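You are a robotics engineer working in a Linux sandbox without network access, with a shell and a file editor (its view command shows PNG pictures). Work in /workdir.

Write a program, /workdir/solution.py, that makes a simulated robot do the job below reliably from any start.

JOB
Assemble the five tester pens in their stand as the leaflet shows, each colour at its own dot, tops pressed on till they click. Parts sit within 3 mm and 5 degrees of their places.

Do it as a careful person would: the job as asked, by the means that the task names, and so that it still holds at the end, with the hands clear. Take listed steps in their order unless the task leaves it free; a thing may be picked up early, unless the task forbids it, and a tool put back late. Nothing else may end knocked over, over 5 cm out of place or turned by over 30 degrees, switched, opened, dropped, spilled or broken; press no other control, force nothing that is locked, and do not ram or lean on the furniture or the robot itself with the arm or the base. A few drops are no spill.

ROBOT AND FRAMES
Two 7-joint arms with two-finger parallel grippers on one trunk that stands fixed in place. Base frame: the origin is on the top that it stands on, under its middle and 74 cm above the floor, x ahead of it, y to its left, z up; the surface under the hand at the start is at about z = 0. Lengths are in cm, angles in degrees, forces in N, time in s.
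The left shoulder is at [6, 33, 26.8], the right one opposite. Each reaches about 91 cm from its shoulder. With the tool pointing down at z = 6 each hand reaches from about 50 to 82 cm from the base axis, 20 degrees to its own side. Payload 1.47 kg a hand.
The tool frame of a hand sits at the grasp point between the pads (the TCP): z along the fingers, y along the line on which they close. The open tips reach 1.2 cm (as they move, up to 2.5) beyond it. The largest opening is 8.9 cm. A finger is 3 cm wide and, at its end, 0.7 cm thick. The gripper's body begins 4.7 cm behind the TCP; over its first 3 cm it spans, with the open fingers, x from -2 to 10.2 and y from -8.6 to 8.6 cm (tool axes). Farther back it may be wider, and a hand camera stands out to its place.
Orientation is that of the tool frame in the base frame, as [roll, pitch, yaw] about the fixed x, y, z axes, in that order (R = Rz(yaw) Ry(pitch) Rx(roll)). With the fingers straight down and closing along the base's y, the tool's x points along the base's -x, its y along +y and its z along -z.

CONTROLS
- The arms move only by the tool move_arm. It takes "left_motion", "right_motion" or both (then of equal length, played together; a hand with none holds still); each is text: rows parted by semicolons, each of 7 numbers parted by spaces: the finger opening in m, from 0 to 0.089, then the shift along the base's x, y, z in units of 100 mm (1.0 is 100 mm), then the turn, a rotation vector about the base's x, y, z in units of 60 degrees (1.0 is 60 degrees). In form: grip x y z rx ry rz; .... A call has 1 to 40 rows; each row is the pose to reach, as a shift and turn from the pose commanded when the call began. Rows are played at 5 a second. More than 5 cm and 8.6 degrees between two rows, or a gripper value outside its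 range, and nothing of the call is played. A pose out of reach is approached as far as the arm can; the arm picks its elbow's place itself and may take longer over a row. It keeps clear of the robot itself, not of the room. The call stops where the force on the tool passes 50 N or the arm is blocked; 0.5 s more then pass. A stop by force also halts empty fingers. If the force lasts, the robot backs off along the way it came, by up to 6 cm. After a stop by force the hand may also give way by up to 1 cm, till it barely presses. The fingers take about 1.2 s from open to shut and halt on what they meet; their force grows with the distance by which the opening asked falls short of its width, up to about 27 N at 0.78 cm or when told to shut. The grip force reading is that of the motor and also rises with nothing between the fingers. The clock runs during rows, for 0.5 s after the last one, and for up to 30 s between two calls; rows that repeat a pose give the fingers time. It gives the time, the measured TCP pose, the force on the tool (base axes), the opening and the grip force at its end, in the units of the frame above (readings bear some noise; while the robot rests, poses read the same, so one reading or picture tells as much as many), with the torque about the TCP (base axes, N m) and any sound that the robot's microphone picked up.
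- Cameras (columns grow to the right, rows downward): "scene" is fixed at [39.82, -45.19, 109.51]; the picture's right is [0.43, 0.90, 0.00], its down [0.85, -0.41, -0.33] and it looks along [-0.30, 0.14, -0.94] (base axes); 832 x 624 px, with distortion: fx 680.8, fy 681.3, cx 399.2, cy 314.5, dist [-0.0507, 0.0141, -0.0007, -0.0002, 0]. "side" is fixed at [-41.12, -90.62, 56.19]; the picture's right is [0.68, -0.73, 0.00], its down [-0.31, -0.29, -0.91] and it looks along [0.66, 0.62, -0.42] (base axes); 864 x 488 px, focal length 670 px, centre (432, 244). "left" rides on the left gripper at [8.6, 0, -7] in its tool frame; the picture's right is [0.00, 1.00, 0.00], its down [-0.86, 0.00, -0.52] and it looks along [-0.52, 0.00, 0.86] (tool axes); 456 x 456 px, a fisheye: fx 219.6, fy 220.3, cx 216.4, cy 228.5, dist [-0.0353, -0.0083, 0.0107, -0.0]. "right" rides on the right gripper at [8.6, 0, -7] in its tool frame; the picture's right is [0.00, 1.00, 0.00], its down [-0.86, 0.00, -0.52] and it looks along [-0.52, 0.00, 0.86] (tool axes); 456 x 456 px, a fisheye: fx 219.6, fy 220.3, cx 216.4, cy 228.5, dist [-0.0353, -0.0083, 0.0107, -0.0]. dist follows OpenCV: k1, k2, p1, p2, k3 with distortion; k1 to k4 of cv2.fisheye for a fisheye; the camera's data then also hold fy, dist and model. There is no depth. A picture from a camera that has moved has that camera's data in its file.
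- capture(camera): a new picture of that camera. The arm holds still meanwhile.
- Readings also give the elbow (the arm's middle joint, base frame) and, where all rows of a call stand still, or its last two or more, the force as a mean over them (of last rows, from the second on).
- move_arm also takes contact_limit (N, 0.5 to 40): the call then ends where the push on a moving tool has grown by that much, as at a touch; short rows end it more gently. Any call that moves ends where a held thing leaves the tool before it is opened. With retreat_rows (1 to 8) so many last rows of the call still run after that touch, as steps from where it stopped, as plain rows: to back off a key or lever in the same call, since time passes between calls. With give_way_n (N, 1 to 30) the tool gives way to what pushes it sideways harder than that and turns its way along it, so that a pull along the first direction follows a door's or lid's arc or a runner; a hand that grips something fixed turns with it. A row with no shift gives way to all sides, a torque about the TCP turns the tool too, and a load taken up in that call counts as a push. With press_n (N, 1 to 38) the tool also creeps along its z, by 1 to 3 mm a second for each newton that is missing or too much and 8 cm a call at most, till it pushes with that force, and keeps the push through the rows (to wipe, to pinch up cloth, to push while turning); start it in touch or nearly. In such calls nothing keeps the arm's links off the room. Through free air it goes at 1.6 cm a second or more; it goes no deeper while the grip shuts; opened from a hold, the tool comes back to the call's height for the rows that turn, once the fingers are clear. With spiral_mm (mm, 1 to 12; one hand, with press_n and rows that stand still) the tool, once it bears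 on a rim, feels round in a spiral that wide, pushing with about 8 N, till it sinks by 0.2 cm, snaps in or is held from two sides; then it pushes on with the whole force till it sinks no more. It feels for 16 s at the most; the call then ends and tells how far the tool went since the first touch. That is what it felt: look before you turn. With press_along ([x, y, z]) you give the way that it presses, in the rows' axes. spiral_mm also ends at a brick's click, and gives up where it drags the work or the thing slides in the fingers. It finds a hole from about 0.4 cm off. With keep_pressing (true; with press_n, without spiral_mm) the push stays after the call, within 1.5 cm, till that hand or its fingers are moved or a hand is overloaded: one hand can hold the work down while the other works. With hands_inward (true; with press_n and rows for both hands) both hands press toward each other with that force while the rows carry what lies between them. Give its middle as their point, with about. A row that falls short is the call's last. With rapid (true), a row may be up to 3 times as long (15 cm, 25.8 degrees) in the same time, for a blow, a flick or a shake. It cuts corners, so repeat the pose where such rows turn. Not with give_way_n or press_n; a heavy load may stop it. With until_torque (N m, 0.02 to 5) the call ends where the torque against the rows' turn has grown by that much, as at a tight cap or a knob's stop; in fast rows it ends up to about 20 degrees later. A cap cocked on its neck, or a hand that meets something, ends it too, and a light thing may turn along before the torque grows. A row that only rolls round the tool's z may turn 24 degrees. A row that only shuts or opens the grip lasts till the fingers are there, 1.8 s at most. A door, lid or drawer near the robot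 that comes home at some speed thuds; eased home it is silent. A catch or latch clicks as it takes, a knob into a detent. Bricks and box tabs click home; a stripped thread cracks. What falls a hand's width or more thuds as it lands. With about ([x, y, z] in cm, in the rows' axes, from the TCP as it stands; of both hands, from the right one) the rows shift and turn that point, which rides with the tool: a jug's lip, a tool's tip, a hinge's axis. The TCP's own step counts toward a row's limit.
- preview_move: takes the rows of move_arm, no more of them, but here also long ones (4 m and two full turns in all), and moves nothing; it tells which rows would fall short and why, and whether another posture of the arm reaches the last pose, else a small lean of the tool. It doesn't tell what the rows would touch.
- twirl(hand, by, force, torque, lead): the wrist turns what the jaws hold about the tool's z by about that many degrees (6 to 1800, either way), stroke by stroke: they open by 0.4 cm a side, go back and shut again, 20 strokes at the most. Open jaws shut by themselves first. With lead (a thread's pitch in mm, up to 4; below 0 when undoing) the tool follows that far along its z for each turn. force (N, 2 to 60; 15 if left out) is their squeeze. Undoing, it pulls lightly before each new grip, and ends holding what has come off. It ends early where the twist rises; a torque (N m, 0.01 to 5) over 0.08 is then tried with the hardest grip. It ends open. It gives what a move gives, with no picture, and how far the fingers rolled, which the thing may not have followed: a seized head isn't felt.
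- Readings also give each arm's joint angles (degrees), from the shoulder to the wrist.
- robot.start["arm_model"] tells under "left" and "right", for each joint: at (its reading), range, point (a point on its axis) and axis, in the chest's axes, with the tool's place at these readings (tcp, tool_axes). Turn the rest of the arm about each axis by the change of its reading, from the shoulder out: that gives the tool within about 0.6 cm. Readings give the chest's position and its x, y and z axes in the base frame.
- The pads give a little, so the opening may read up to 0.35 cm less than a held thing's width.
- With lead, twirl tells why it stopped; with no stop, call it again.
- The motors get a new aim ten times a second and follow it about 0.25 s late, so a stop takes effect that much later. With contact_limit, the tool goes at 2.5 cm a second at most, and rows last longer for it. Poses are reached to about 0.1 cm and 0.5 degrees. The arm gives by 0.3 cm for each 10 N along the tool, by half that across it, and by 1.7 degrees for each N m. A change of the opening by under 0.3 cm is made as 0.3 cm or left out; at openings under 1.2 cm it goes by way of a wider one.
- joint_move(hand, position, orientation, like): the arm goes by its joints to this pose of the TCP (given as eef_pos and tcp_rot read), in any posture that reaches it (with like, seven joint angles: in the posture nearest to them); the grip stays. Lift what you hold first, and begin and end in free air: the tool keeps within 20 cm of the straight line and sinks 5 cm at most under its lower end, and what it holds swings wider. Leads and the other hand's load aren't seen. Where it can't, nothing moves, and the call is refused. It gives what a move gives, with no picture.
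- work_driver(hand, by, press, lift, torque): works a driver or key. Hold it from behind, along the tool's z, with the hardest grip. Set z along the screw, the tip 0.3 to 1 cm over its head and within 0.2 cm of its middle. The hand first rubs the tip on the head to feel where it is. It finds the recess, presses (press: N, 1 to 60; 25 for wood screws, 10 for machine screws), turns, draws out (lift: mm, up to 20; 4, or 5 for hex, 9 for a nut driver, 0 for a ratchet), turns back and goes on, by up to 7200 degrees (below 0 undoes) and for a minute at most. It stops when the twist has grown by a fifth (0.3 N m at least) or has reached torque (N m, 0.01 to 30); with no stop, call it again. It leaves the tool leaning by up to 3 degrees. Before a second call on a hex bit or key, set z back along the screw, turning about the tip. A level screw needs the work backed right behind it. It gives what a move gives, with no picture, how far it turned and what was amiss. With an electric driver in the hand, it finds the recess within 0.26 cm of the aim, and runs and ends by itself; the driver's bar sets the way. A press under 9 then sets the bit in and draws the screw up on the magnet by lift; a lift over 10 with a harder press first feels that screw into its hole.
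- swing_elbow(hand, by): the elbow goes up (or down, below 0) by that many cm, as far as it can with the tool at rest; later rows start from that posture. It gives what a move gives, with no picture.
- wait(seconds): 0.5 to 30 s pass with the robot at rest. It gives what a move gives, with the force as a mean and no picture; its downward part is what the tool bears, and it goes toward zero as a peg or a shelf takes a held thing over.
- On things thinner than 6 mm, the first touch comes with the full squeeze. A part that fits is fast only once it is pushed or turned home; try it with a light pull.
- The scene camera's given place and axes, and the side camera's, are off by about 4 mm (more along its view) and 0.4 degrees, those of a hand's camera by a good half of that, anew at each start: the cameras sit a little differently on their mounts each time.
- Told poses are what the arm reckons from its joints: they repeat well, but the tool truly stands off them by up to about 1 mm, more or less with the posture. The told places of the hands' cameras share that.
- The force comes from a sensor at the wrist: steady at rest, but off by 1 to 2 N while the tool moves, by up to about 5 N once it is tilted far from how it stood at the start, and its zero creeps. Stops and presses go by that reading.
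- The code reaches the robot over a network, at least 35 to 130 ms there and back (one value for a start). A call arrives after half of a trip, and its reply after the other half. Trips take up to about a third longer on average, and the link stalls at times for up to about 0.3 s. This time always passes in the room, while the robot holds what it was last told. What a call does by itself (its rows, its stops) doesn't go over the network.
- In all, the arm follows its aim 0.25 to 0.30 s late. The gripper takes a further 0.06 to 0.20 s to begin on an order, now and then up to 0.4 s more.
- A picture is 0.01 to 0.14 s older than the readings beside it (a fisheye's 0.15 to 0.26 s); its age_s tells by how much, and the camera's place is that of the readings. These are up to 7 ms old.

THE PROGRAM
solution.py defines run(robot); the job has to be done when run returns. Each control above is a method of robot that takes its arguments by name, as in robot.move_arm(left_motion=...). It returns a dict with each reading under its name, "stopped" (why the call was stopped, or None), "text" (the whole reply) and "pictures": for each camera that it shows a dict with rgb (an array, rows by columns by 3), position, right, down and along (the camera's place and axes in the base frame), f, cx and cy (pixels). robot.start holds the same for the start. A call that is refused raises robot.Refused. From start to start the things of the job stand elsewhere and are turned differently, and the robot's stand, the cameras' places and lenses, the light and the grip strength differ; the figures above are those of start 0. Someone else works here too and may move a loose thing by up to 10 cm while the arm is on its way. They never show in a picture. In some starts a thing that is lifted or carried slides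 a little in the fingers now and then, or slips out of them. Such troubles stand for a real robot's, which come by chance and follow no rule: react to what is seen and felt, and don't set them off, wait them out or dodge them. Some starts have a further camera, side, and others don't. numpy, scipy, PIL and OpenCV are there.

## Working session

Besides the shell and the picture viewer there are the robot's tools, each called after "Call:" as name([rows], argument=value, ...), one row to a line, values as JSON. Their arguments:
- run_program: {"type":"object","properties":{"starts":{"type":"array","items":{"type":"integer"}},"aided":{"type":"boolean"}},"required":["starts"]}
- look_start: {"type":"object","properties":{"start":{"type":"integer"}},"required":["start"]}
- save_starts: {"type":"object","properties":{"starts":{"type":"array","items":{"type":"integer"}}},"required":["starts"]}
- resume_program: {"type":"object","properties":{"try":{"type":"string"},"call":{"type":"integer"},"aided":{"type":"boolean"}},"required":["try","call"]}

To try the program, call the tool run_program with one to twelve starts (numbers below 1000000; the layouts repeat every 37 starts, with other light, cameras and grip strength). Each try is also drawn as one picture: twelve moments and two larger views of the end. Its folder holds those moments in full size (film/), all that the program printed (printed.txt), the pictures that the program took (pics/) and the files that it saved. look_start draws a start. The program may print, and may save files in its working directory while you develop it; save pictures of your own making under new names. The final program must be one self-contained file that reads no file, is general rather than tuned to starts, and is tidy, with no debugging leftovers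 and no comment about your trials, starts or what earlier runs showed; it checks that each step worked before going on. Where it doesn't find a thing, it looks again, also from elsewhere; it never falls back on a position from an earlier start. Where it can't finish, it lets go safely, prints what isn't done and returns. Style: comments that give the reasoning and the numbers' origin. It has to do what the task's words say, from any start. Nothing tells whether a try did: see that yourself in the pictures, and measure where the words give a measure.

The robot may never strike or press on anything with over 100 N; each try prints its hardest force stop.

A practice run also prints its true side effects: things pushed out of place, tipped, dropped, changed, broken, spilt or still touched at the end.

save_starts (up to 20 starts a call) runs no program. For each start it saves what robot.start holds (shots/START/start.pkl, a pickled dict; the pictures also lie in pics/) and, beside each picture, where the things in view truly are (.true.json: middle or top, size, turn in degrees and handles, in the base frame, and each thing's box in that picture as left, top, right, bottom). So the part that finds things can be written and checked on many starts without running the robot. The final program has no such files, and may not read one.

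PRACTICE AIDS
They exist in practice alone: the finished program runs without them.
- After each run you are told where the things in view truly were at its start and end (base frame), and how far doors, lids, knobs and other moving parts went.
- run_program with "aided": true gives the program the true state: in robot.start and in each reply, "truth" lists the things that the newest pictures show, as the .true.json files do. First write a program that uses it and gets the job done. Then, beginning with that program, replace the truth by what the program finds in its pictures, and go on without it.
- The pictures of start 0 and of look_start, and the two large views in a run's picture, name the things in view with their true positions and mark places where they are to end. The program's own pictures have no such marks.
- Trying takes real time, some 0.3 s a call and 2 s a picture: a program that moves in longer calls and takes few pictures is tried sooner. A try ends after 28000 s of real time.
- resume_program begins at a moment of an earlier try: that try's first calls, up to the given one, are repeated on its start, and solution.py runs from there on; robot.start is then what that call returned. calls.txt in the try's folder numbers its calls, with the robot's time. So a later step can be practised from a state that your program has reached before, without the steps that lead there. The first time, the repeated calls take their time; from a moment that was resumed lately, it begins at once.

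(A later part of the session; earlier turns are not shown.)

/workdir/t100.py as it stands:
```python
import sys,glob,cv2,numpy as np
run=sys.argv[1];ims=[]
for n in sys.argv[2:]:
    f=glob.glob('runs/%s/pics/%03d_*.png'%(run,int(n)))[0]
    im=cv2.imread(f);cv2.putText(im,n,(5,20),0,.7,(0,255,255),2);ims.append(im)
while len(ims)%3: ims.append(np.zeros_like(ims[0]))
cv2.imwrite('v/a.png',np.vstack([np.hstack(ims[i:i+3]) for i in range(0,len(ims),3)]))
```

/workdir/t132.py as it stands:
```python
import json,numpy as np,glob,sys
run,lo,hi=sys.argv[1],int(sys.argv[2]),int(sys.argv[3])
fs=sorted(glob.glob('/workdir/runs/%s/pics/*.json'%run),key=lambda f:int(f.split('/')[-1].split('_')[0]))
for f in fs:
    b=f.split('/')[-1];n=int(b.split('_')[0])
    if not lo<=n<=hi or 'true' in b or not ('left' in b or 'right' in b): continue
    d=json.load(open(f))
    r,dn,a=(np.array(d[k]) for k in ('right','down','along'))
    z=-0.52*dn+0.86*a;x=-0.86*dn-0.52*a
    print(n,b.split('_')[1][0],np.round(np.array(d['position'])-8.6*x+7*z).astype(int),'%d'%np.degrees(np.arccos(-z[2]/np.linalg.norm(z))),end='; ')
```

Call:
run_program(starts=[764,765,766,767,768,769,770,771,772,773,774,775])

```text
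start 764: the program ran to its end; ended at 1074 s after 620 calls; force stops 0; side effects: none; picture: runs/095_start764/film.png
truly, at the start (base frame, cm): black pen barrel middle [21.9, 27.4, 2.7], turned -90.0 degrees; bare black refill middle [25.5, -16.3, 6.6], turned -90.0 degrees; blue pen barrel middle [21.9, 40.0, 2.7], turned -90.0 degrees; bare blue refill middle [25.5, -28.8, 6.6], turned -90.0 degrees; red pen barrel middle [21.9, 31.6, 2.7], turned -90.0 degrees; bare red refill middle [25.5, -20.4, 6.6], turned -90.0 degrees; green pen barrel middle [21.9, 23.2, 2.7], turned -90.0 degrees; bare green refill middle [25.5, -12.1, 6.6], turned -90.0 degrees; orange pen barrel middle [21.9, 35.8, 2.7], turned -90.0 degrees; bare orange refill middle [25.5, -24.6, 6.6], turned -90.0 degrees; black pen top middle [20.2, -20.6, 1.5], turned -22.0 degrees; blue pen top middle [22.8, -26.2, 1.5], turned -57.0 degrees; red pen top middle [21.7, -30.0, 1.5], turned 171.0 degrees; green pen top middle [17.6, -12.1, 3.5], turned -90.0 degrees; orange pen top middle [17.6, -16.3, 3.5], turned -90.0 degrees; tester pen leaflet middle [45.9, 6.4, 13.3], turned -84.0 degrees
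truly, at the end (base frame, cm): black pen barrel middle [21.7, 14.0, 7.4], turned 112.0 degrees; bare black refill middle [21.6, 13.9, 6.9], turned -101.0 degrees; blue pen barrel middle [21.5, 9.8, 7.4], turned 112.0 degrees; bare blue refill middle [21.5, 9.8, 6.9], turned -79.0 degrees; red pen barrel middle [21.6, 5.6, 7.4], turned 131.0 degrees; bare red refill middle [21.6, 5.6, 6.9], turned -83.0 degrees; green pen barrel middle [21.6, 1.4, 7.4], turned 157.0 degrees; bare green refill middle [21.6, 1.3, 6.9], turned -79.0 degrees; orange pen barrel middle [21.6, -2.9, 7.4], turned 120.0 degrees; bare orange refill middle [21.6, -3.0, 6.9], turned -84.0 degrees; black pen top middle [21.7, 14.0, 14.3], turned -3.0 degrees; blue pen top middle [21.5, 9.8, 14.3], turned 135.0 degrees; red pen top middle [21.6, 5.6, 14.3], turned 178.0 degrees; green pen top middle [21.6, 1.4, 14.3], turned -96.0 degrees; orange pen top middle [21.6, -2.9, 14.3], turned -150.0 degrees
All five pens are assembled.

start 765: the program ran to its end; ended at 1186 s after 660 calls; force stops 0; side effects: none; picture: runs/095_start765/film.png
truly, at the start (base frame, cm): black pen barrel middle [21.9, 2.4, 2.7], turned -90.0 degrees; bare black refill middle [25.5, -41.3, 6.6], turned -90.0 degrees; blue pen barrel middle [21.9, 15.0, 2.7], turned -90.0 degrees; bare blue refill middle [25.5, -53.8, 6.6], turned -90.0 degrees; red pen barrel middle [21.9, 6.6, 2.7], turned -90.0 degrees; bare red refill middle [25.5, -45.4, 6.6], turned -90.0 degrees; green pen barrel middle [21.9, -1.8, 2.7], turned -90.0 degrees; bare green refill middle [25.5, -37.1, 6.6], turned -90.0 degrees; orange pen barrel middle [21.9, 10.8, 2.7], turned -90.0 degrees; bare orange refill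 middle [25.5, -49.6, 6.6], turned -90.0 degrees; black pen top middle [23.0, -48.0, 1.5], turned 31.0 degrees; blue pen top middle [17.6, -49.7, 3.5], turned -90.0 degrees; red pen top middle [22.5, -51.5, 1.5], turned 123.0 degrees; green pen top middle [17.6, -37.1, 3.5], turned -90.0 degrees; orange pen top middle [21.2, -43.0, 1.5], turned 42.0 degrees; tester pen leaflet middle [47.1, -23.5, 13.3], turned -95.0 degrees
truly, at the end (base frame, cm): black pen barrel middle [21.6, -11.0, 7.4], turned 120.0 degrees; bare black refill middle [21.6, -11.0, 6.9], turned -23.0 degrees; blue pen barrel middle [21.6, -15.3, 7.4], turned 124.0 degrees; bare blue refill middle [21.6, -15.3, 6.9], turned -45.0 degrees; red pen barrel middle [21.6, -19.5, 7.4], turned 124.0 degrees; bare red refill middle [21.6, -19.5, 6.9], turned -49.0 degrees; green pen barrel middle [21.6, -23.7, 7.4], turned 114.0 degrees; bare green refill middle [21.5, -23.7, 6.9], turned -33.0 degrees; orange pen barrel middle [21.6, -27.8, 7.4], turned 131.0 degrees; bare orange refill middle [21.6, -27.8, 6.9], turned 9.0 degrees; black pen top middle [21.6, -11.1, 14.3], turned 56.0 degrees; blue pen top middle [21.6, -15.3, 14.3], turned -49.0 degrees; red pen top middle [21.6, -19.5, 14.3], turned 173.0 degrees; green pen top middle [21.6, -23.7, 14.3], turned -90.0 degrees; orange pen top middle [21.6, -27.8, 14.3], turned -131.0 degrees
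All five pens are assembled.

start 766: the program ran to its end; ended at 955 s after 564 calls; force stops 0; side effects: none; picture: runs/095_start766/film.png
truly, at the start (base frame, cm): black pen barrel middle [26.9, 7.4, 2.7], turned -90.0 degrees; bare black refill middle [30.5, -36.4, 6.6], turned -90.0 degrees; blue pen barrel middle [26.9, 20.0, 2.7], turned -90.0 degrees; bare blue refill middle [30.5, -48.8, 6.6], turned -90.0 degrees; red pen barrel middle [26.9, 11.6, 2.7], turned -90.0 degrees; bare red refill middle [30.5, -40.4, 6.6], turned -90.0 degrees; green pen barrel middle [26.9, 3.2, 2.7], turned -90.0 degrees; bare green refill middle [30.5, -32.2, 6.6], turned -90.0 degrees; orange pen barrel middle [26.9, 15.8, 2.7], turned -90.0 degrees; bare orange refill middle [30.5, -44.7, 6.6], turned -90.0 degrees; black pen top middle [22.6, -40.5, 3.5], turned -90.0 degrees; blue pen top middle [22.6, -44.7, 3.5], turned -90.0 degrees; red pen top middle [32.0, -56.4, 0.6], turned 105.0 degrees; green pen top middle [22.6, -32.1, 3.5], turned -90.0 degrees; orange pen top middle [26.8, -37.6, 1.5], turned 153.0 degrees; sign post middle [14.8, -86.7, 7.0], turned -90.0 degrees
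truly, at the end (base frame, cm): black pen barrel middle [26.6, -6.2, 7.4], turned -154.0 degrees; bare black refill middle [26.6, -6.1, 6.9], turned -52.0 degrees; blue pen barrel middle [26.5, -10.3, 7.4], turned -158.0 degrees; bare blue refill middle [26.5, -10.2, 6.9], turned -38.0 degrees; red pen barrel middle [26.6, -14.5, 7.4], turned -119.0 degrees; bare red refill middle [26.6, -14.4, 6.9], turned -57.0 degrees; green pen barrel middle [26.6, -18.6, 7.4], turned -139.0 degrees; bare green refill middle [26.6, -18.6, 6.9], turned -58.0 degrees; orange pen barrel middle [26.6, -23.0, 7.4], turned 113.0 degrees; bare orange refill middle [26.5, -23.0, 6.9], turned -30.0 degrees; black pen top middle [26.6, -6.2, 14.3], turned -159.0 degrees; blue pen top middle [26.5, -10.3, 14.3], turned -103.0 degrees; red pen top middle [26.6, -14.5, 14.3], turned 78.0 degrees; green pen top middle [26.6, -18.6, 14.3], turned -75.0 degrees; orange pen top middle [26.6, -23.0, 14.3], turned -115.0 degrees
All five pens are assembled.

start 767: the program ran to its end; ended at 995 s after 618 calls; force stops 0; side effects: none; picture: runs/095_start767/film.png
truly, at the start (base frame, cm): black pen barrel middle [26.9, 2.4, 2.7], turned -90.0 degrees; bare black refill middle [30.5, -41.4, 6.6], turned -90.0 degrees; blue pen barrel middle [26.9, 15.0, 2.7], turned -90.0 degrees; bare blue refill middle [30.5, -53.8, 6.6], turned -90.0 degrees; red pen barrel middle [26.9, 6.6, 2.7], turned -90.0 degrees; bare red refill middle [30.5, -45.4, 6.6], turned -90.0 degrees; green pen barrel middle [26.9, -1.8, 2.7], turned -90.0 degrees; bare green refill middle [30.5, -37.2, 6.6], turned -90.0 degrees; orange pen barrel middle [26.9, 10.8, 2.7], turned -90.0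 degrees; bare orange refill middle [30.5, -49.7, 6.6], turned -90.0 degrees; black pen top middle [25.3, -45.7, 1.5], turned 13.0 degrees; blue pen top middle [22.6, -49.7, 3.5], turned -90.0 degrees; red pen top middle [19.2, -61.1, 0.6], turned -69.0 degrees; green pen top middle [22.6, -37.1, 3.5], turned -90.0 degrees; orange pen top middle [22.6, -41.3, 3.5], turned -90.0 degrees; tester pen leaflet middle [50.4, -19.7, 13.3], turned -93.0 degrees
truly, at the end (base frame, cm): black pen barrel middle [26.6, -11.0, 7.4], turned -157.0 degrees; bare black refill middle [26.6, -11.0, 6.9], turned -42.0 degrees; blue pen barrel middle [26.7, -15.3, 7.4], turned -111.0 degrees; bare blue refill middle [26.7, -15.3, 6.9], turned -32.0 degrees; red pen barrel middle [26.5, -19.4, 7.4], turned -112.0 degrees; bare red refill middle [26.5, -19.5, 6.9], turned -56.0 degrees; green pen barrel middle [26.6, -23.7, 7.4], turned -157.0 degrees; bare green refill middle [26.5, -23.7, 6.9], turned -120.0 degrees; orange pen barrel middle [26.5, -27.9, 7.4], turned -158.0 degrees; bare orange refill middle [26.5, -27.9, 6.9], turned -34.0 degrees; black pen top middle [26.6, -11.0, 14.3], turned 90.0 degrees; blue pen top middle [26.7, -15.3, 14.3], turned -99.0 degrees; red pen top middle [26.5, -19.4, 14.3], turned 1.0 degrees; green pen top middle [26.6, -23.7, 14.3], turned -78.0 degrees; orange pen top middle [26.5, -27.9, 14.3], turned -75.0 degrees
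Setback: the fingers closed to 3.5 cm on the black top
Setback: the fingers closed to 3.4 cm on the black top
All five pens are assembled.

start 768: the program ran to its end; ended at 1706 s after 951 calls; force stops 0; side effects: none; picture: runs/095_start768/film.png
truly, at the start (base frame, cm): black pen barrel middle [21.9, 17.4, 2.7], turned -90.0 degrees; bare black refill middle [25.5, -26.4, 6.6], turned -90.0 degrees; blue pen barrel middle [21.9, 30.0, 2.7], turned -90.0 degrees; bare blue refill middle [25.5, -38.8, 6.6], turned -90.0 degrees; red pen barrel middle [21.9, 21.6, 2.7], turned -90.0 degrees; bare red refill middle [25.5, -30.4, 6.6], turned -90.0 degrees; green pen barrel middle [21.9, 13.2, 2.7], turned -90.0 degrees; bare green refill middle [25.5, -22.2, 6.6], turned -90.0 degrees; orange pen barrel middle [21.9, 25.8, 2.7], turned -90.0 degrees; bare orange refill middle [25.5, -34.7, 6.6], turned -90.0 degrees; black pen top middle [17.6, -30.5, 3.5], turned -90.0 degrees; blue pen top middle [21.2, -32.1, 1.5], turned -5.0 degrees; red pen top middle [20.8, -35.3, 1.5], turned 15.0 degrees; green pen top middle [14.7, -23.1, 1.5], turned -31.0 degrees; orange pen top middle [17.6, -26.3, 3.5], turned -90.0 degrees; sign post middle [9.8, -76.7, 7.0], turned -90.0 degrees
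truly, at the end (base frame, cm): black pen barrel middle [21.4, 7.1, 7.4], turned 154.0 degrees; bare black refill middle [21.4, 7.1, 6.9], turned -81.0 degrees; blue pen barrel middle [21.5, 2.8, 7.4], turned 158.0 degrees; bare blue refill middle [21.5, 2.8, 6.9], turned -123.0 degrees; red pen barrel middle [21.5, -1.4, 7.4], turned 159.0 degrees; bare red refill middle [21.5, -1.4, 6.9], turned -100.0 degrees; green pen barrel middle [21.6, -5.6, 7.4], turned 116.0 degrees; bare green refill middle [21.6, -5.6, 6.9], turned -75.0 degrees; orange pen barrel middle [21.6, -9.8, 7.4], turned 158.0 degrees; bare orange refill middle [21.6, -9.8, 6.9], turned -120.0 degrees; black pen top middle [21.4, 7.1, 14.3], turned -143.0 degrees; blue pen top middle [21.5, 2.8, 14.3], turned 161.0 degrees; red pen top middle [21.6, -1.4, 14.3], turned 25.0 degrees; green pen top middle [21.6, -5.6, 14.3], turned 19.0 degrees; orange pen top middle [21.6, -9.8, 14.3], turned -71.0 degrees
All five pens are assembled.

start 769: the program ran to its end; ended at 1029 s after 615 calls; force stops 0; side effects: none; picture: runs/095_start769/film.png
truly, at the start (base frame, cm): black pen barrel middle [31.9, 27.4, 2.7], turned -90.0 degrees; bare black refill middle [35.5, -16.3, 6.6], turned -90.0 degrees; blue pen barrel middle [31.9, 40.0, 2.7], turned -90.0 degrees; bare blue refill middle [35.5, -28.8, 6.6], turned -90.0 degrees; red pen barrel middle [31.9, 31.6, 2.7], turned -90.0 degrees; bare red refill middle [35.5, -20.4, 6.6], turned -90.0 degrees; green pen barrel middle [31.9, 23.2, 2.7], turned -90.0 degrees; bare green refill middle [35.5, -12.1, 6.6], turned -90.0 degrees; orange pen barrel middle [31.9, 35.8, 2.7], turned -90.0 degrees; bare orange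 refill middle [35.5, -24.6, 6.6], turned -90.0 degrees; black pen top middle [31.2, -18.1, 1.5], turned -41.0 degrees; blue pen top middle [25.0, -25.7, 1.5], turned -3.0 degrees; red pen top middle [24.3, -29.4, 1.5], turned -38.0 degrees; green pen top middle [27.6, -12.1, 3.5], turned -90.0 degrees; orange pen top middle [24.9, -13.7, 1.5], turned 2.0 degrees; tester pen leaflet middle [53.5, 10.8, 13.3], turned -87.0 degrees
truly, at the end (base frame, cm): black pen barrel middle [31.6, 14.0, 7.4], turned -80.0 degrees; bare black refill middle [31.6, 14.0, 6.9], turned -69.0 degrees; blue pen barrel middle [31.6, 9.8, 7.4], turned -103.0 degrees; bare blue refill middle [31.6, 9.8, 6.9], turned -100.0 degrees; red pen barrel middle [31.5, 5.5, 7.4], turned -110.0 degrees; bare red refill middle [31.6, 5.5, 6.9], turned -76.0 degrees; green pen barrel middle [31.6, 1.4, 7.4], turned -114.0 degrees; bare green refill middle [31.6, 1.3, 6.9], turned -81.0 degrees; orange pen barrel middle [31.5, -2.9, 7.4], turned -112.0 degrees; bare orange refill middle [31.5, -2.9, 6.9], turned -79.0 degrees; black pen top middle [31.6, 14.0, 14.3], turned -105.0 degrees; blue pen top middle [31.6, 9.8, 14.3], turned -151.0 degrees; red pen top middle [31.5, 5.5, 14.3], turned -156.0 degrees; green pen top middle [31.6, 1.4, 14.3], turned -51.0 degrees; orange pen top middle [31.5, -2.9, 14.3], turned -160.0 degrees
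All five pens are assembled.

start 770: the program ran to its end; ended at 1371 s after 816 calls; force stops 0; side effects: none; picture: runs/095_start770/film.png
truly, at the start (base frame, cm): black pen barrel middle [26.9, 7.4, 2.7], turned -90.0 degrees; bare black refill middle [30.5, -36.3, 6.6], turned -90.0 degrees; blue pen barrel middle [26.9, 20.0, 2.7], turned -90.0 degrees; bare blue refill middle [30.5, -48.8, 6.6], turned -90.0 degrees; red pen barrel middle [26.9, 11.6, 2.7], turned -90.0 degrees; bare red refill middle [30.5, -40.4, 6.6], turned -90.0 degrees; green pen barrel middle [26.9, 3.2, 2.7], turned -90.0 degrees; bare green refill middle [30.5, -32.1, 6.6], turned -90.0 degrees; orange pen barrel middle [26.9, 15.8, 2.7], turned -90.0 degrees; bare orange refill middle [30.5, -44.6, 6.6], turned -90.0 degrees; black pen top middle [27.7, -41.9, 1.5], turned -22.0 degrees; blue pen top middle [28.0, -45.1, 1.5], turned -14.0 degrees; red pen top middle [25.3, -52.3, 1.5], turned 72.0 degrees; green pen top middle [22.6, -32.1, 3.5], turned -90.0 degrees; orange pen top middle [19.9, -36.7, 1.5], turned -11.0 degrees; tester pen leaflet middle [48.8, -5.3, 13.3], turned -88.0 degrees
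truly, at the end (base frame, cm): black pen barrel middle [28.3, -6.1, 7.4], turned -155.0 degrees; bare black refill middle [28.3, -6.1, 6.9], turned -53.0 degrees; blue pen barrel middle [28.5, -10.3, 7.4], turned -109.0 degrees; bare blue refill middle [28.6, -10.3, 6.9], turned -31.0 degrees; red pen barrel middle [28.9, -14.6, 7.4], turned -148.0 degrees; bare red refill middle [28.9, -14.6, 6.9], turned -46.0 degrees; green pen barrel middle [29.0, -18.7, 7.4], turned -125.0 degrees; bare green refill middle [29.0, -18.7, 6.9], turned -44.0 degrees; orange pen barrel middle [29.3, -22.9, 7.4], turned 116.0 degrees; bare orange refill middle [29.3, -22.9, 6.9], turned -30.0 degrees; black pen top middle [28.3, -6.1, 14.3], turned 91.0 degrees; blue pen top middle [28.5, -10.3, 14.3], turned -177.0 degrees; red pen top middle [28.9, -14.6, 14.3], turned 171.0 degrees; green pen top middle [29.0, -18.7, 14.3], turned -66.0 degrees; orange pen top middle [29.3, -22.9, 14.3], turned 166.0 degrees
All five pens are assembled.

start 771: the program ran to its end; ended at 1060 s after 647 calls; force stops 0; side effects: none; picture: runs/095_start771/film.png
truly, at the start (base frame, cm): black pen barrel middle [21.9, 27.4, 2.7], turned -90.0 degrees; bare black refill middle [25.5, -16.4, 6.6], turned -90.0 degrees; blue pen barrel middle [21.9, 40.0, 2.7], turned -90.0 degrees; bare blue refill middle [25.5, -28.8, 6.6], turned -90.0 degrees; red pen barrel middle [21.9, 31.6, 2.7], turned -90.0 degrees; bare red refill middle [25.5, -20.4, 6.6], turned -90.0 degrees; green pen barrel middle [21.9, 23.2, 2.7], turned -90.0 degrees; bare green refill middle [25.5, -12.2, 6.6], turned -90.0 degrees; orange pen barrel middle [21.9, 35.8, 2.7], turned -90.0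 degrees; bare orange refill middle [25.5, -24.7, 6.6], turned -90.0 degrees; black pen top middle [17.6, -20.5, 3.5], turned -90.0 degrees; blue pen top middle [22.0, -22.3, 1.5], turned 48.0 degrees; red pen top middle [24.9, -32.2, 1.5], turned 78.0 degrees; green pen top middle [17.6, -12.1, 3.5], turned -90.0 degrees; orange pen top middle [17.6, -16.3, 3.5], turned -90.0 degrees; tester pen leaflet middle [45.6, 3.5, 13.3], turned -90.0 degrees
truly, at the end (base frame, cm): black pen barrel middle [21.5, 13.9, 7.4], turned 112.0 degrees; bare black refill middle [21.5, 13.9, 6.9], turned -107.0 degrees; blue pen barrel middle [21.6, 9.8, 7.4], turned 114.0 degrees; bare blue refill middle [21.7, 9.8, 6.9], turned -99.0 degrees; red pen barrel middle [21.7, 5.5, 7.4], turned 113.0 degrees; bare red refill middle [21.7, 5.6, 6.9], turned -100.0 degrees; green pen barrel middle [21.6, 1.3, 7.4], turned 158.0 degrees; bare green refill middle [21.6, 1.4, 6.9], turned -101.0 degrees; orange pen barrel middle [21.7, -2.9, 7.4], turned 162.0 degrees; bare orange refill middle [21.7, -3.0, 6.9], turned 16.0 degrees; black pen top middle [21.5, 13.9, 14.3], turned -82.0 degrees; blue pen top middle [21.6, 9.8, 14.3], turned -11.0 degrees; red pen top middle [21.7, 5.5, 14.3], turned -171.0 degrees; green pen top middle [21.6, 1.3, 14.3], turned -91.0 degrees; orange pen top middle [21.7, -2.9, 14.3], turned -152.0 degrees
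truly, parts that move: door lever turns from 0 (shut) to 40 (open) degrees: -0 at the start, -0 to -0 on the way, -0 at the end
Setback: the fingers closed to 3.5 cm on the red top
All five pens are assembled.

start 772: the program ran to its end; ended at 1458 s after 878 calls; force stops 0; side effects: none; picture: runs/095_start772/film.png
truly, at the start (base frame, cm): black pen barrel middle [21.9, 27.4, 2.7], turned -90.0 degrees; bare black refill middle [25.5, -16.4, 6.6], turned -90.0 degrees; blue pen barrel middle [21.9, 40.0, 2.7], turned -90.0 degrees; bare blue refill middle [25.5, -28.8, 6.6], turned -90.0 degrees; red pen barrel middle [21.9, 31.6, 2.7], turned -90.0 degrees; bare red refill middle [25.5, -20.4, 6.6], turned -90.0 degrees; green pen barrel middle [21.9, 23.2, 2.7], turned -90.0 degrees; bare green refill middle [25.5, -12.2, 6.6], turned -90.0 degrees; orange pen barrel middle [21.9, 35.8, 2.7], turned -90.0 degrees; bare orange refill middle [25.5, -24.7, 6.6], turned -90.0 degrees; black pen top middle [21.5, -20.1, 1.5], turned -45.0 degrees; blue pen top middle [22.2, -23.1, 1.5], turned -38.0 degrees; red pen top middle [15.0, -25.0, 1.5], turned -15.0 degrees; green pen top middle [17.6, -12.1, 3.5], turned -90.0 degrees; orange pen top middle [17.6, -16.3, 3.5], turned -90.0 degrees; tester pen leaflet middle [49.4, 2.7, 13.3], turned -91.0 degrees
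truly, at the end (base frame, cm): black pen barrel middle [23.2, 13.7, 7.4], turned 118.0 degrees; bare black refill middle [23.2, 13.7, 6.9], turned -118.0 degrees; blue pen barrel middle [23.4, 9.6, 7.4], turned 116.0 degrees; bare blue refill middle [23.4, 9.6, 6.9], turned -75.0 degrees; red pen barrel middle [23.6, 5.4, 7.4], turned 117.0 degrees; bare red refill middle [23.6, 5.4, 6.9], turned -74.0 degrees; green pen barrel middle [24.0, 1.1, 7.4], turned 116.0 degrees; bare green refill middle [24.0, 1.2, 6.9], turned -74.0 degrees; orange pen barrel middle [24.1, -3.0, 7.4], turned 127.0 degrees; bare orange refill middle [24.2, -2.9, 6.9], turned 3.0 degrees; black pen top middle [23.2, 13.7, 14.3], turned 94.0 degrees; blue pen top middle [23.4, 9.6, 14.3], turned 146.0 degrees; red pen top middle [23.6, 5.4, 14.3], turned -59.0 degrees; green pen top middle [24.0, 1.1, 14.3], turned -177.0 degrees; orange pen top middle [24.1, -3.0, 14.3], turned -81.0 degrees
Setback: the orange top slipped from the fingers
Setback: the black top slipped from the fingers
All five pens are assembled.

start 773: the program ran to its end; ended at 1611 s after 952 calls; force stops 0; side effects: none; picture: runs/095_start773/film.png
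truly, at the start (base frame, cm): black pen barrel middle [21.9, 2.4, 2.7], turned -90.0 degrees; bare black refill middle [25.5, -41.4, 6.6], turned -90.0 degrees; blue pen barrel middle [21.9, 15.0, 2.7], turned -90.0 degrees; bare blue refill middle [25.5, -53.8, 6.6], turned -90.0 degrees; red pen barrel middle [21.9, 6.6, 2.7], turned -90.0 degrees; bare red refill middle [25.5, -45.4, 6.6], turned -90.0 degrees; green pen barrel middle [21.9, -1.8, 2.7], turned -90.0 degrees; bare green refill middle [25.5, -37.2, 6.6], turned -90.0 degrees; orange pen barrel middle [21.9, 10.8, 2.7], turned -90.0 degrees; bare orange refill middle [25.5, -49.7, 6.6], turned -90.0 degrees; black pen top middle [20.9, -49.6, 1.5], turned 26.0 degrees; blue pen top middle [22.9, -51.1, 1.5], turned -2.0 degrees; red pen top middle [23.5, -61.8, 0.6], turned -107.0 degrees; green pen top middle [18.0, -33.3, 1.5], turned 46.0 degrees; orange pen top middle [14.6, -41.0, 1.5], turned -30.0 degrees; tester pen leaflet middle [45.5, -11.8, 13.3], turned -93.0 degrees
truly, at the end (base frame, cm): black pen barrel middle [23.3, -11.2, 7.4], turned 121.0 degrees; bare black refill middle [23.3, -11.2, 6.9], turned -25.0 degrees; blue pen barrel middle [23.5, -15.5, 7.4], turned 116.0 degrees; bare blue refill middle [23.4, -15.5, 6.9], turned -98.0 degrees; red pen barrel middle [23.6, -19.6, 7.4], turned 113.0 degrees; bare red refill middle [23.6, -19.5, 6.9], turned -55.0 degrees; green pen barrel middle [23.9, -23.8, 7.4], turned 116.0 degrees; bare green refill middle [23.9, -23.8, 6.9], turned -30.0 degrees; orange pen barrel middle [24.1, -28.0, 7.4], turned 116.0 degrees; bare orange refill middle [24.1, -28.0, 6.9], turned 14.0 degrees; black pen top middle [23.3, -11.2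, 14.3], turned -56.0 degrees; blue pen top middle [23.5, -15.5, 14.3], turned 143.0 degrees; red pen top middle [23.6, -19.6, 14.3], turned -61.0 degrees; green pen top middle [23.9, -23.8, 14.3], turned -55.0 degrees; orange pen top middle [24.1, -28.0, 14.3], turned -85.0 degrees
Setback: the fingers closed to 0.5 cm on the blue top
All five pens are assembled.

start 774: the program ran to its end; ended at 1061 s after 619 calls; force stops 0; side effects: none; picture: runs/095_start774/film.png
truly, at the start (base frame, cm): black pen barrel middle [21.9, 7.4, 2.7], turned -90.0 degrees; bare black refill middle [25.5, -36.3, 6.6], turned -90.0 degrees; blue pen barrel middle [21.9, 20.0, 2.7], turned -90.0 degrees; bare blue refill middle [25.5, -48.8, 6.6], turned -90.0 degrees; red pen barrel middle [21.9, 11.6, 2.7], turned -90.0 degrees; bare red refill middle [25.5, -40.4, 6.6], turned -90.0 degrees; green pen barrel middle [21.9, 3.2, 2.7], turned -90.0 degrees; bare green refill middle [25.5, -32.1, 6.6], turned -90.0 degrees; orange pen barrel middle [21.9, 15.8, 2.7], turned -90.0 degrees; bare orange refill middle [25.5, -44.6, 6.6], turned -90.0 degrees; black pen top middle [17.6, -40.5, 3.5], turned -90.0 degrees; blue pen top middle [22.6, -47.1, 1.5], turned -24.0 degrees; red pen top middle [14.9, -52.8, 1.5], turned 52.0 degrees; green pen top middle [17.6, -32.1, 3.5], turned -90.0 degrees; orange pen top middle [17.6, -36.3, 3.5], turned -90.0 degrees; sign post middle [9.8, -86.7, 7.0], turned -90.0 degrees
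truly, at the end (base frame, cm): black pen barrel middle [21.5, -6.1, 7.4], turned 161.0 degrees; bare black refill middle [21.5, -6.1, 6.9], turned -78.0 degrees; blue pen barrel middle [21.6, -10.4, 7.4], turned 117.0 degrees; bare blue refill middle [21.6, -10.4, 6.9], turned -29.0 degrees; red pen barrel middle [21.6, -14.5, 7.4], turned 115.0 degrees; bare red refill middle [21.6, -14.5, 6.9], turned -53.0 degrees; green pen barrel middle [21.6, -18.7, 7.4], turned 112.0 degrees; bare green refill middle [21.6, -18.7, 6.9], turned -68.0 degrees; orange pen barrel middle [21.6, -23.0, 7.4], turned 113.0 degrees; bare orange refill middle [21.6, -23.0, 6.9], turned -36.0 degrees; black pen top middle [21.5, -6.1, 14.3], turned -165.0 degrees; blue pen top middle [21.6, -10.4, 14.3], turned -28.0 degrees; red pen top middle [21.6, -14.5, 14.3], turned 163.0 degrees; green pen top middle [21.6, -18.7, 14.3], turned -114.0 degrees; orange pen top middle [21.6, -23.0, 14.3], turned -111.0 degrees
All five pens are assembled.

start 775: the program ran to its end; ended at 1227 s after 722 calls; force stops 0; side effects: none; picture: runs/095_start775/film.png
truly, at the start (base frame, cm): black pen barrel middle [21.9, 27.4, 2.7], turned -90.0 degrees; bare black refill middle [25.5, -16.3, 6.6], turned -90.0 degrees; blue pen barrel middle [21.9, 40.0, 2.7], turned -90.0 degrees; bare blue refill middle [25.5, -28.8, 6.6], turned -90.0 degrees; red pen barrel middle [21.9, 31.6, 2.7], turned -90.0 degrees; bare red refill middle [25.5, -20.4, 6.6], turned -90.0 degrees; green pen barrel middle [21.9, 23.2, 2.7], turned -90.0 degrees; bare green refill middle [25.5, -12.1, 6.6], turned -90.0 degrees; orange pen barrel middle [21.9, 35.8, 2.7], turned -90.0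 degrees; bare orange refill middle [25.5, -24.6, 6.6], turned -90.0 degrees; black pen top middle [21.2, -22.9, 1.5], turned 88.0 degrees; blue pen top middle [17.6, -24.7, 3.5], turned -90.0 degrees; red pen top middle [22.8, -26.9, 1.5], turned -3.0 degrees; green pen top middle [17.6, -12.1, 3.5], turned -90.0 degrees; orange pen top middle [14.9, -14.8, 1.5], turned 3.0 degrees; tester pen leaflet middle [46.7, 11.2, 13.3], turned -89.0 degrees
truly, at the end (base frame, cm): black pen barrel middle [21.6, 14.0, 7.4], turned 115.0 degrees; bare black refill middle [21.6, 13.9, 6.9], turned -99.0 degrees; blue pen barrel middle [21.6, 9.7, 7.4], turned 124.0 degrees; bare blue refill middle [21.6, 9.7, 6.9], turned -78.0 degrees; red pen barrel middle [21.6, 5.4, 7.4], turned 125.0 degrees; bare red refill middle [21.6, 5.4, 6.9], turned -89.0 degrees; green pen barrel middle [21.6, 1.3, 7.4], turned 114.0 degrees; bare green refill middle [21.6, 1.3, 6.9], turned -91.0 degrees; orange pen barrel middle [21.6, -2.8, 7.4], turned 158.0 degrees; bare orange refill middle [21.6, -2.8, 6.9], turned -101.0 degrees; black pen top middle [21.6, 14.0, 14.3], turned -178.0 degrees; blue pen top middle [21.6, 9.7, 14.3], turned 106.0 degrees; red pen top middle [21.6, 5.4, 14.3], turned 39.0 degrees; green pen top middle [21.6, 1.3, 14.3], turned 24.0 degrees; orange pen top middle [21.6, -2.8, 14.3], turned -88.0 degrees
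Setback: the red top found no way in
All five pens are assembled.
```

```bash
cd /workdir && python3 t132.py 095_start772 420 1000; echo; python3 t132.py 095_start768 440 800; echo; python3 t100.py 094_start752 530 540 543 546 559 606 && python3 -c "
import cv2;im=cv2.imread('v/a.png');cv2.imwrite('v/b.png',im)"
```

```text
421 l [21 10 30] 0; 424 l [10  7 20] 33; 435 l [ 25 -16  21] 0; 443 l [21 14 30] 0; 447 l [10  7 20] 33; 458 l [ 13 -19  10] 17; 461 l [ 19 -18  10] 17; 466 l [ 20 -14  10] 17; 470 l [ 18 -16  14] 0; 480 l [ 18 -19  10] 17; 483 l [ 16 -17  10] 17; 487 l [21  9 24] 8; 491 l [ 21 -11  17] 17; 494 l [ 23 -16  18] 17; 497 l [ 19 -16  19] 6; 501 l [ 17 -12  14] 0; 509 l [21  2 22] 0; 512 l [21  9 24] 8; 531 l [ 18 -16  14] 0; 539 l [22 -3 22] 0; 558 l [22  7 24] 4; 561 l [17  4 23] 14; 565 l [21  9 23] 14; 569 l [26 41 16] 17; 572 l [27 28 16] 17; 577 l [15  6 16] 17; 581 l [ 15 -10  16] 17; 584 l [ 20 -15  16] 17; 588 l [ 23 -26  16] 17; 667 l [ 20 -19  10] 17; 670 l [ 21 -18  10] 17; 674 l [ 19 -17  10] 17; 685 l [ 20 -25  10] 17; 701 l [ 22 -31  10] 17; 704 l [ 23 -35   9] 17; 707 l [ 24 -35  11] 20; 711 l [ 22 -35  12] 30; 720 r [ 20 -40  11] 29; 730 r [24  8 21] 59; 734 r [23  8 24] 8; 756 l [ 24 -23  10] 17; 759 l [ 22 -21  10] 17; 770 l [ 23 -28  10] 17; 773 l [ 22 -26  10] 17; 777 l [ 27 -33  12] 10; 792 l [ 22 -26  10] 17; 798 l [ 16 -16   9] 17; 801 l [ 16 -15  11] 21; 804 l [ 13 -12  13] 10; 807 l [ 12 -11  11] 30; 820 l [24 12 21] 60; 824 l [22 10 23] 12; 840 l [ 25 -31  12] 9; 850 l [18 -1 22] 24; 854 l [ 23 -25  17] 17; 857 l [ 22 -25  10] 17; 861 l [ 26 -30  14] 9; 865 l [ 29 -30  13] 14; 869 l [ 25 -31  12] 0; 887 l [ 15 -16   9] 17; 890 l [ 19 -12  10] 31; 894 l [ 11 -12  13] 8; 899 l [ 12 -11  11] 30; 912 l [24 16 21] 59; 919 l [17 -1 22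] 27; 934 l [21  7 24] 18; 937 l [25  6 24] 11; 940 l [25  4 24] 12; 
443 l [14  1 22] 26; 462 l [ 21 -23  10] 17; 469 l [ 18 -30  14] 14; 477 l [22  4 22] 15; 480 l [14  1 22] 27; 492 l [ 20 -26  10] 17; 508 r [16  2 22] 24; 511 r [17 -6 23] 14; 515 r [16 -3 23] 18; 518 r [21 20 16] 17; 522 r [27 17 16] 17; 525 r [27 -4 16] 17; 528 r [ 27 -23  16] 17; 531 r [ 26 -36  16] 17; 534 r [ 24 -48  16] 17; 618 r [ 12 -15  10] 17; 621 r [ 21 -26  10] 17; 624 r [ 21 -23  10] 17; 641 l [ 10 -10  10] 17; 648 l [ 14 -16  12] 0; 684 l [28 35  9] 17; 687 l [27 43 13] 10; 691 l [28 35 11] 27; 700 r [26 40 11] 38; 712 r [23 -4 21] 51; 716 r [22 -3 24] 4; 741 l [ 24 -33  10] 17; 744 l [ 25 -30  10] 17; 757 l [ 22 -35  10] 17; 760 l [ 24 -33  10] 17; 764 l [ 22 -40  12] 10; 785 l [ 22 -32  10] 17; 791 l [28 35  9] 17; 
```

View /workdir/v/b.png

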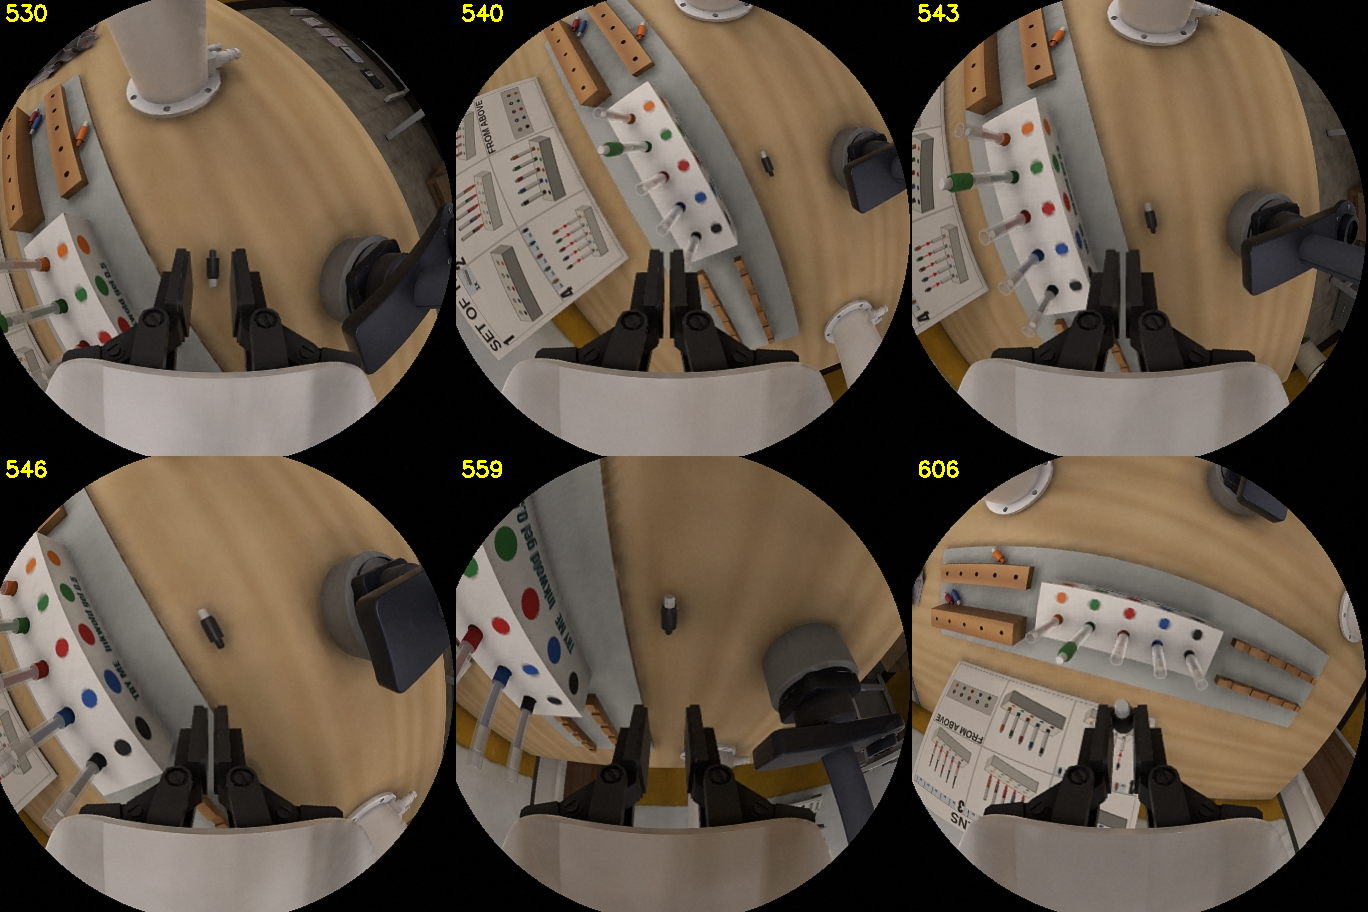

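```bash
cd /workdir && python3 t100.py 095_start772 470 480 497 840 854 857 && python3 -c "
import cv2;im=cv2.imread('v/a.png');cv2.imwrite('v/b.png',cv2.resize(im,None,fx=.8,fy=.8))"; awk '$1>=452 && $1<=476 {printf "%s:%s:%s ",$1,$2,substr($4,1,4)}' runs/095_start768/calls.txt; md5sum solution.py final_e.py; grep -nE "open\(|pickle|truth|debug" solution.py; sed -n 1,22p solution.py
```

```text
452:792.8:join 453:794.2:join 454:795.3:wait 455:795.4:capt 456:797.4:join 457:798.5:wait 458:798.6:capt 459:801.4:join 460:803.6:join 461:804.7:wait 462:804.8:capt 463:806.9:join 464:808.0:wait 465:808.1:capt 466:809.9:join 467:811.6:join 468:812.7:wait 469:812.8:capt 470:814.4:join 471:815.5:wait 472:815.6:capt 473:817.0:join 474:818.1:wait 475:818.2:capt 476:819.5:join 3ba702a6070d41a6fc417013b702b75b  solution.py
3ba702a6070d41a6fc417013b702b75b  final_e.py
"""Assembles five tester pens in their stand: all barrels, then all refills, then all tops, each colour at its dot.

Everything is found with the hand cameras, which are first calibrated on the stand's holes and dots; parts are matched
as coloured cylinders. Models of the arms and fingers give each part a hold from which the same hand can stand it in
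its place, and one that lies in a corner is first lifted or pushed into the open. Openings are found by feel, tops are
pressed until their click is heard, and the pens are then looked over and stood straight. After a step that fails the
hands are cleared, the part is looked for again and another hold is tried.

Lengths are in cm, angles in degrees and forces in N, in the base frame unless said otherwise.
"""
import collections
import functools
import itertools
import warnings

import cv2
import numpy as np
from scipy.optimize import least_squares
from scipy.spatial.transform import Rotation

# With the tool's x upright, roll and yaw turn about the same axis; any split between them gives the same pose.
warnings.filterwarnings('ignore', 'Gimbal lock')
```

View /workdir/v/b.png

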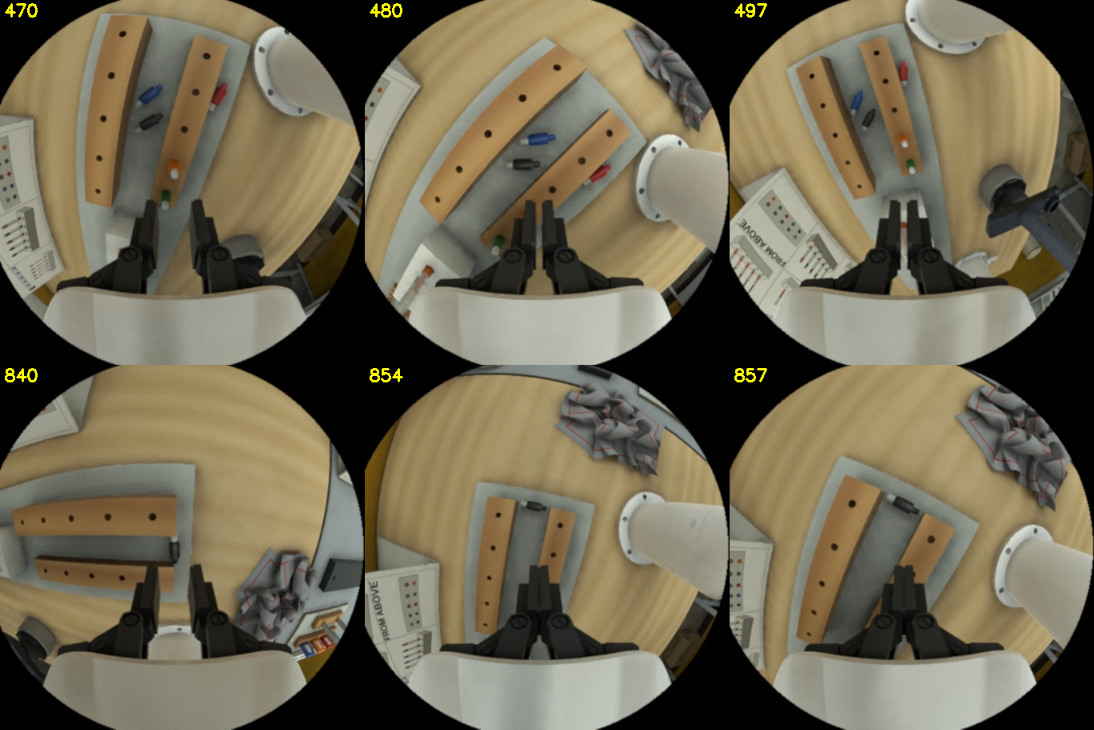

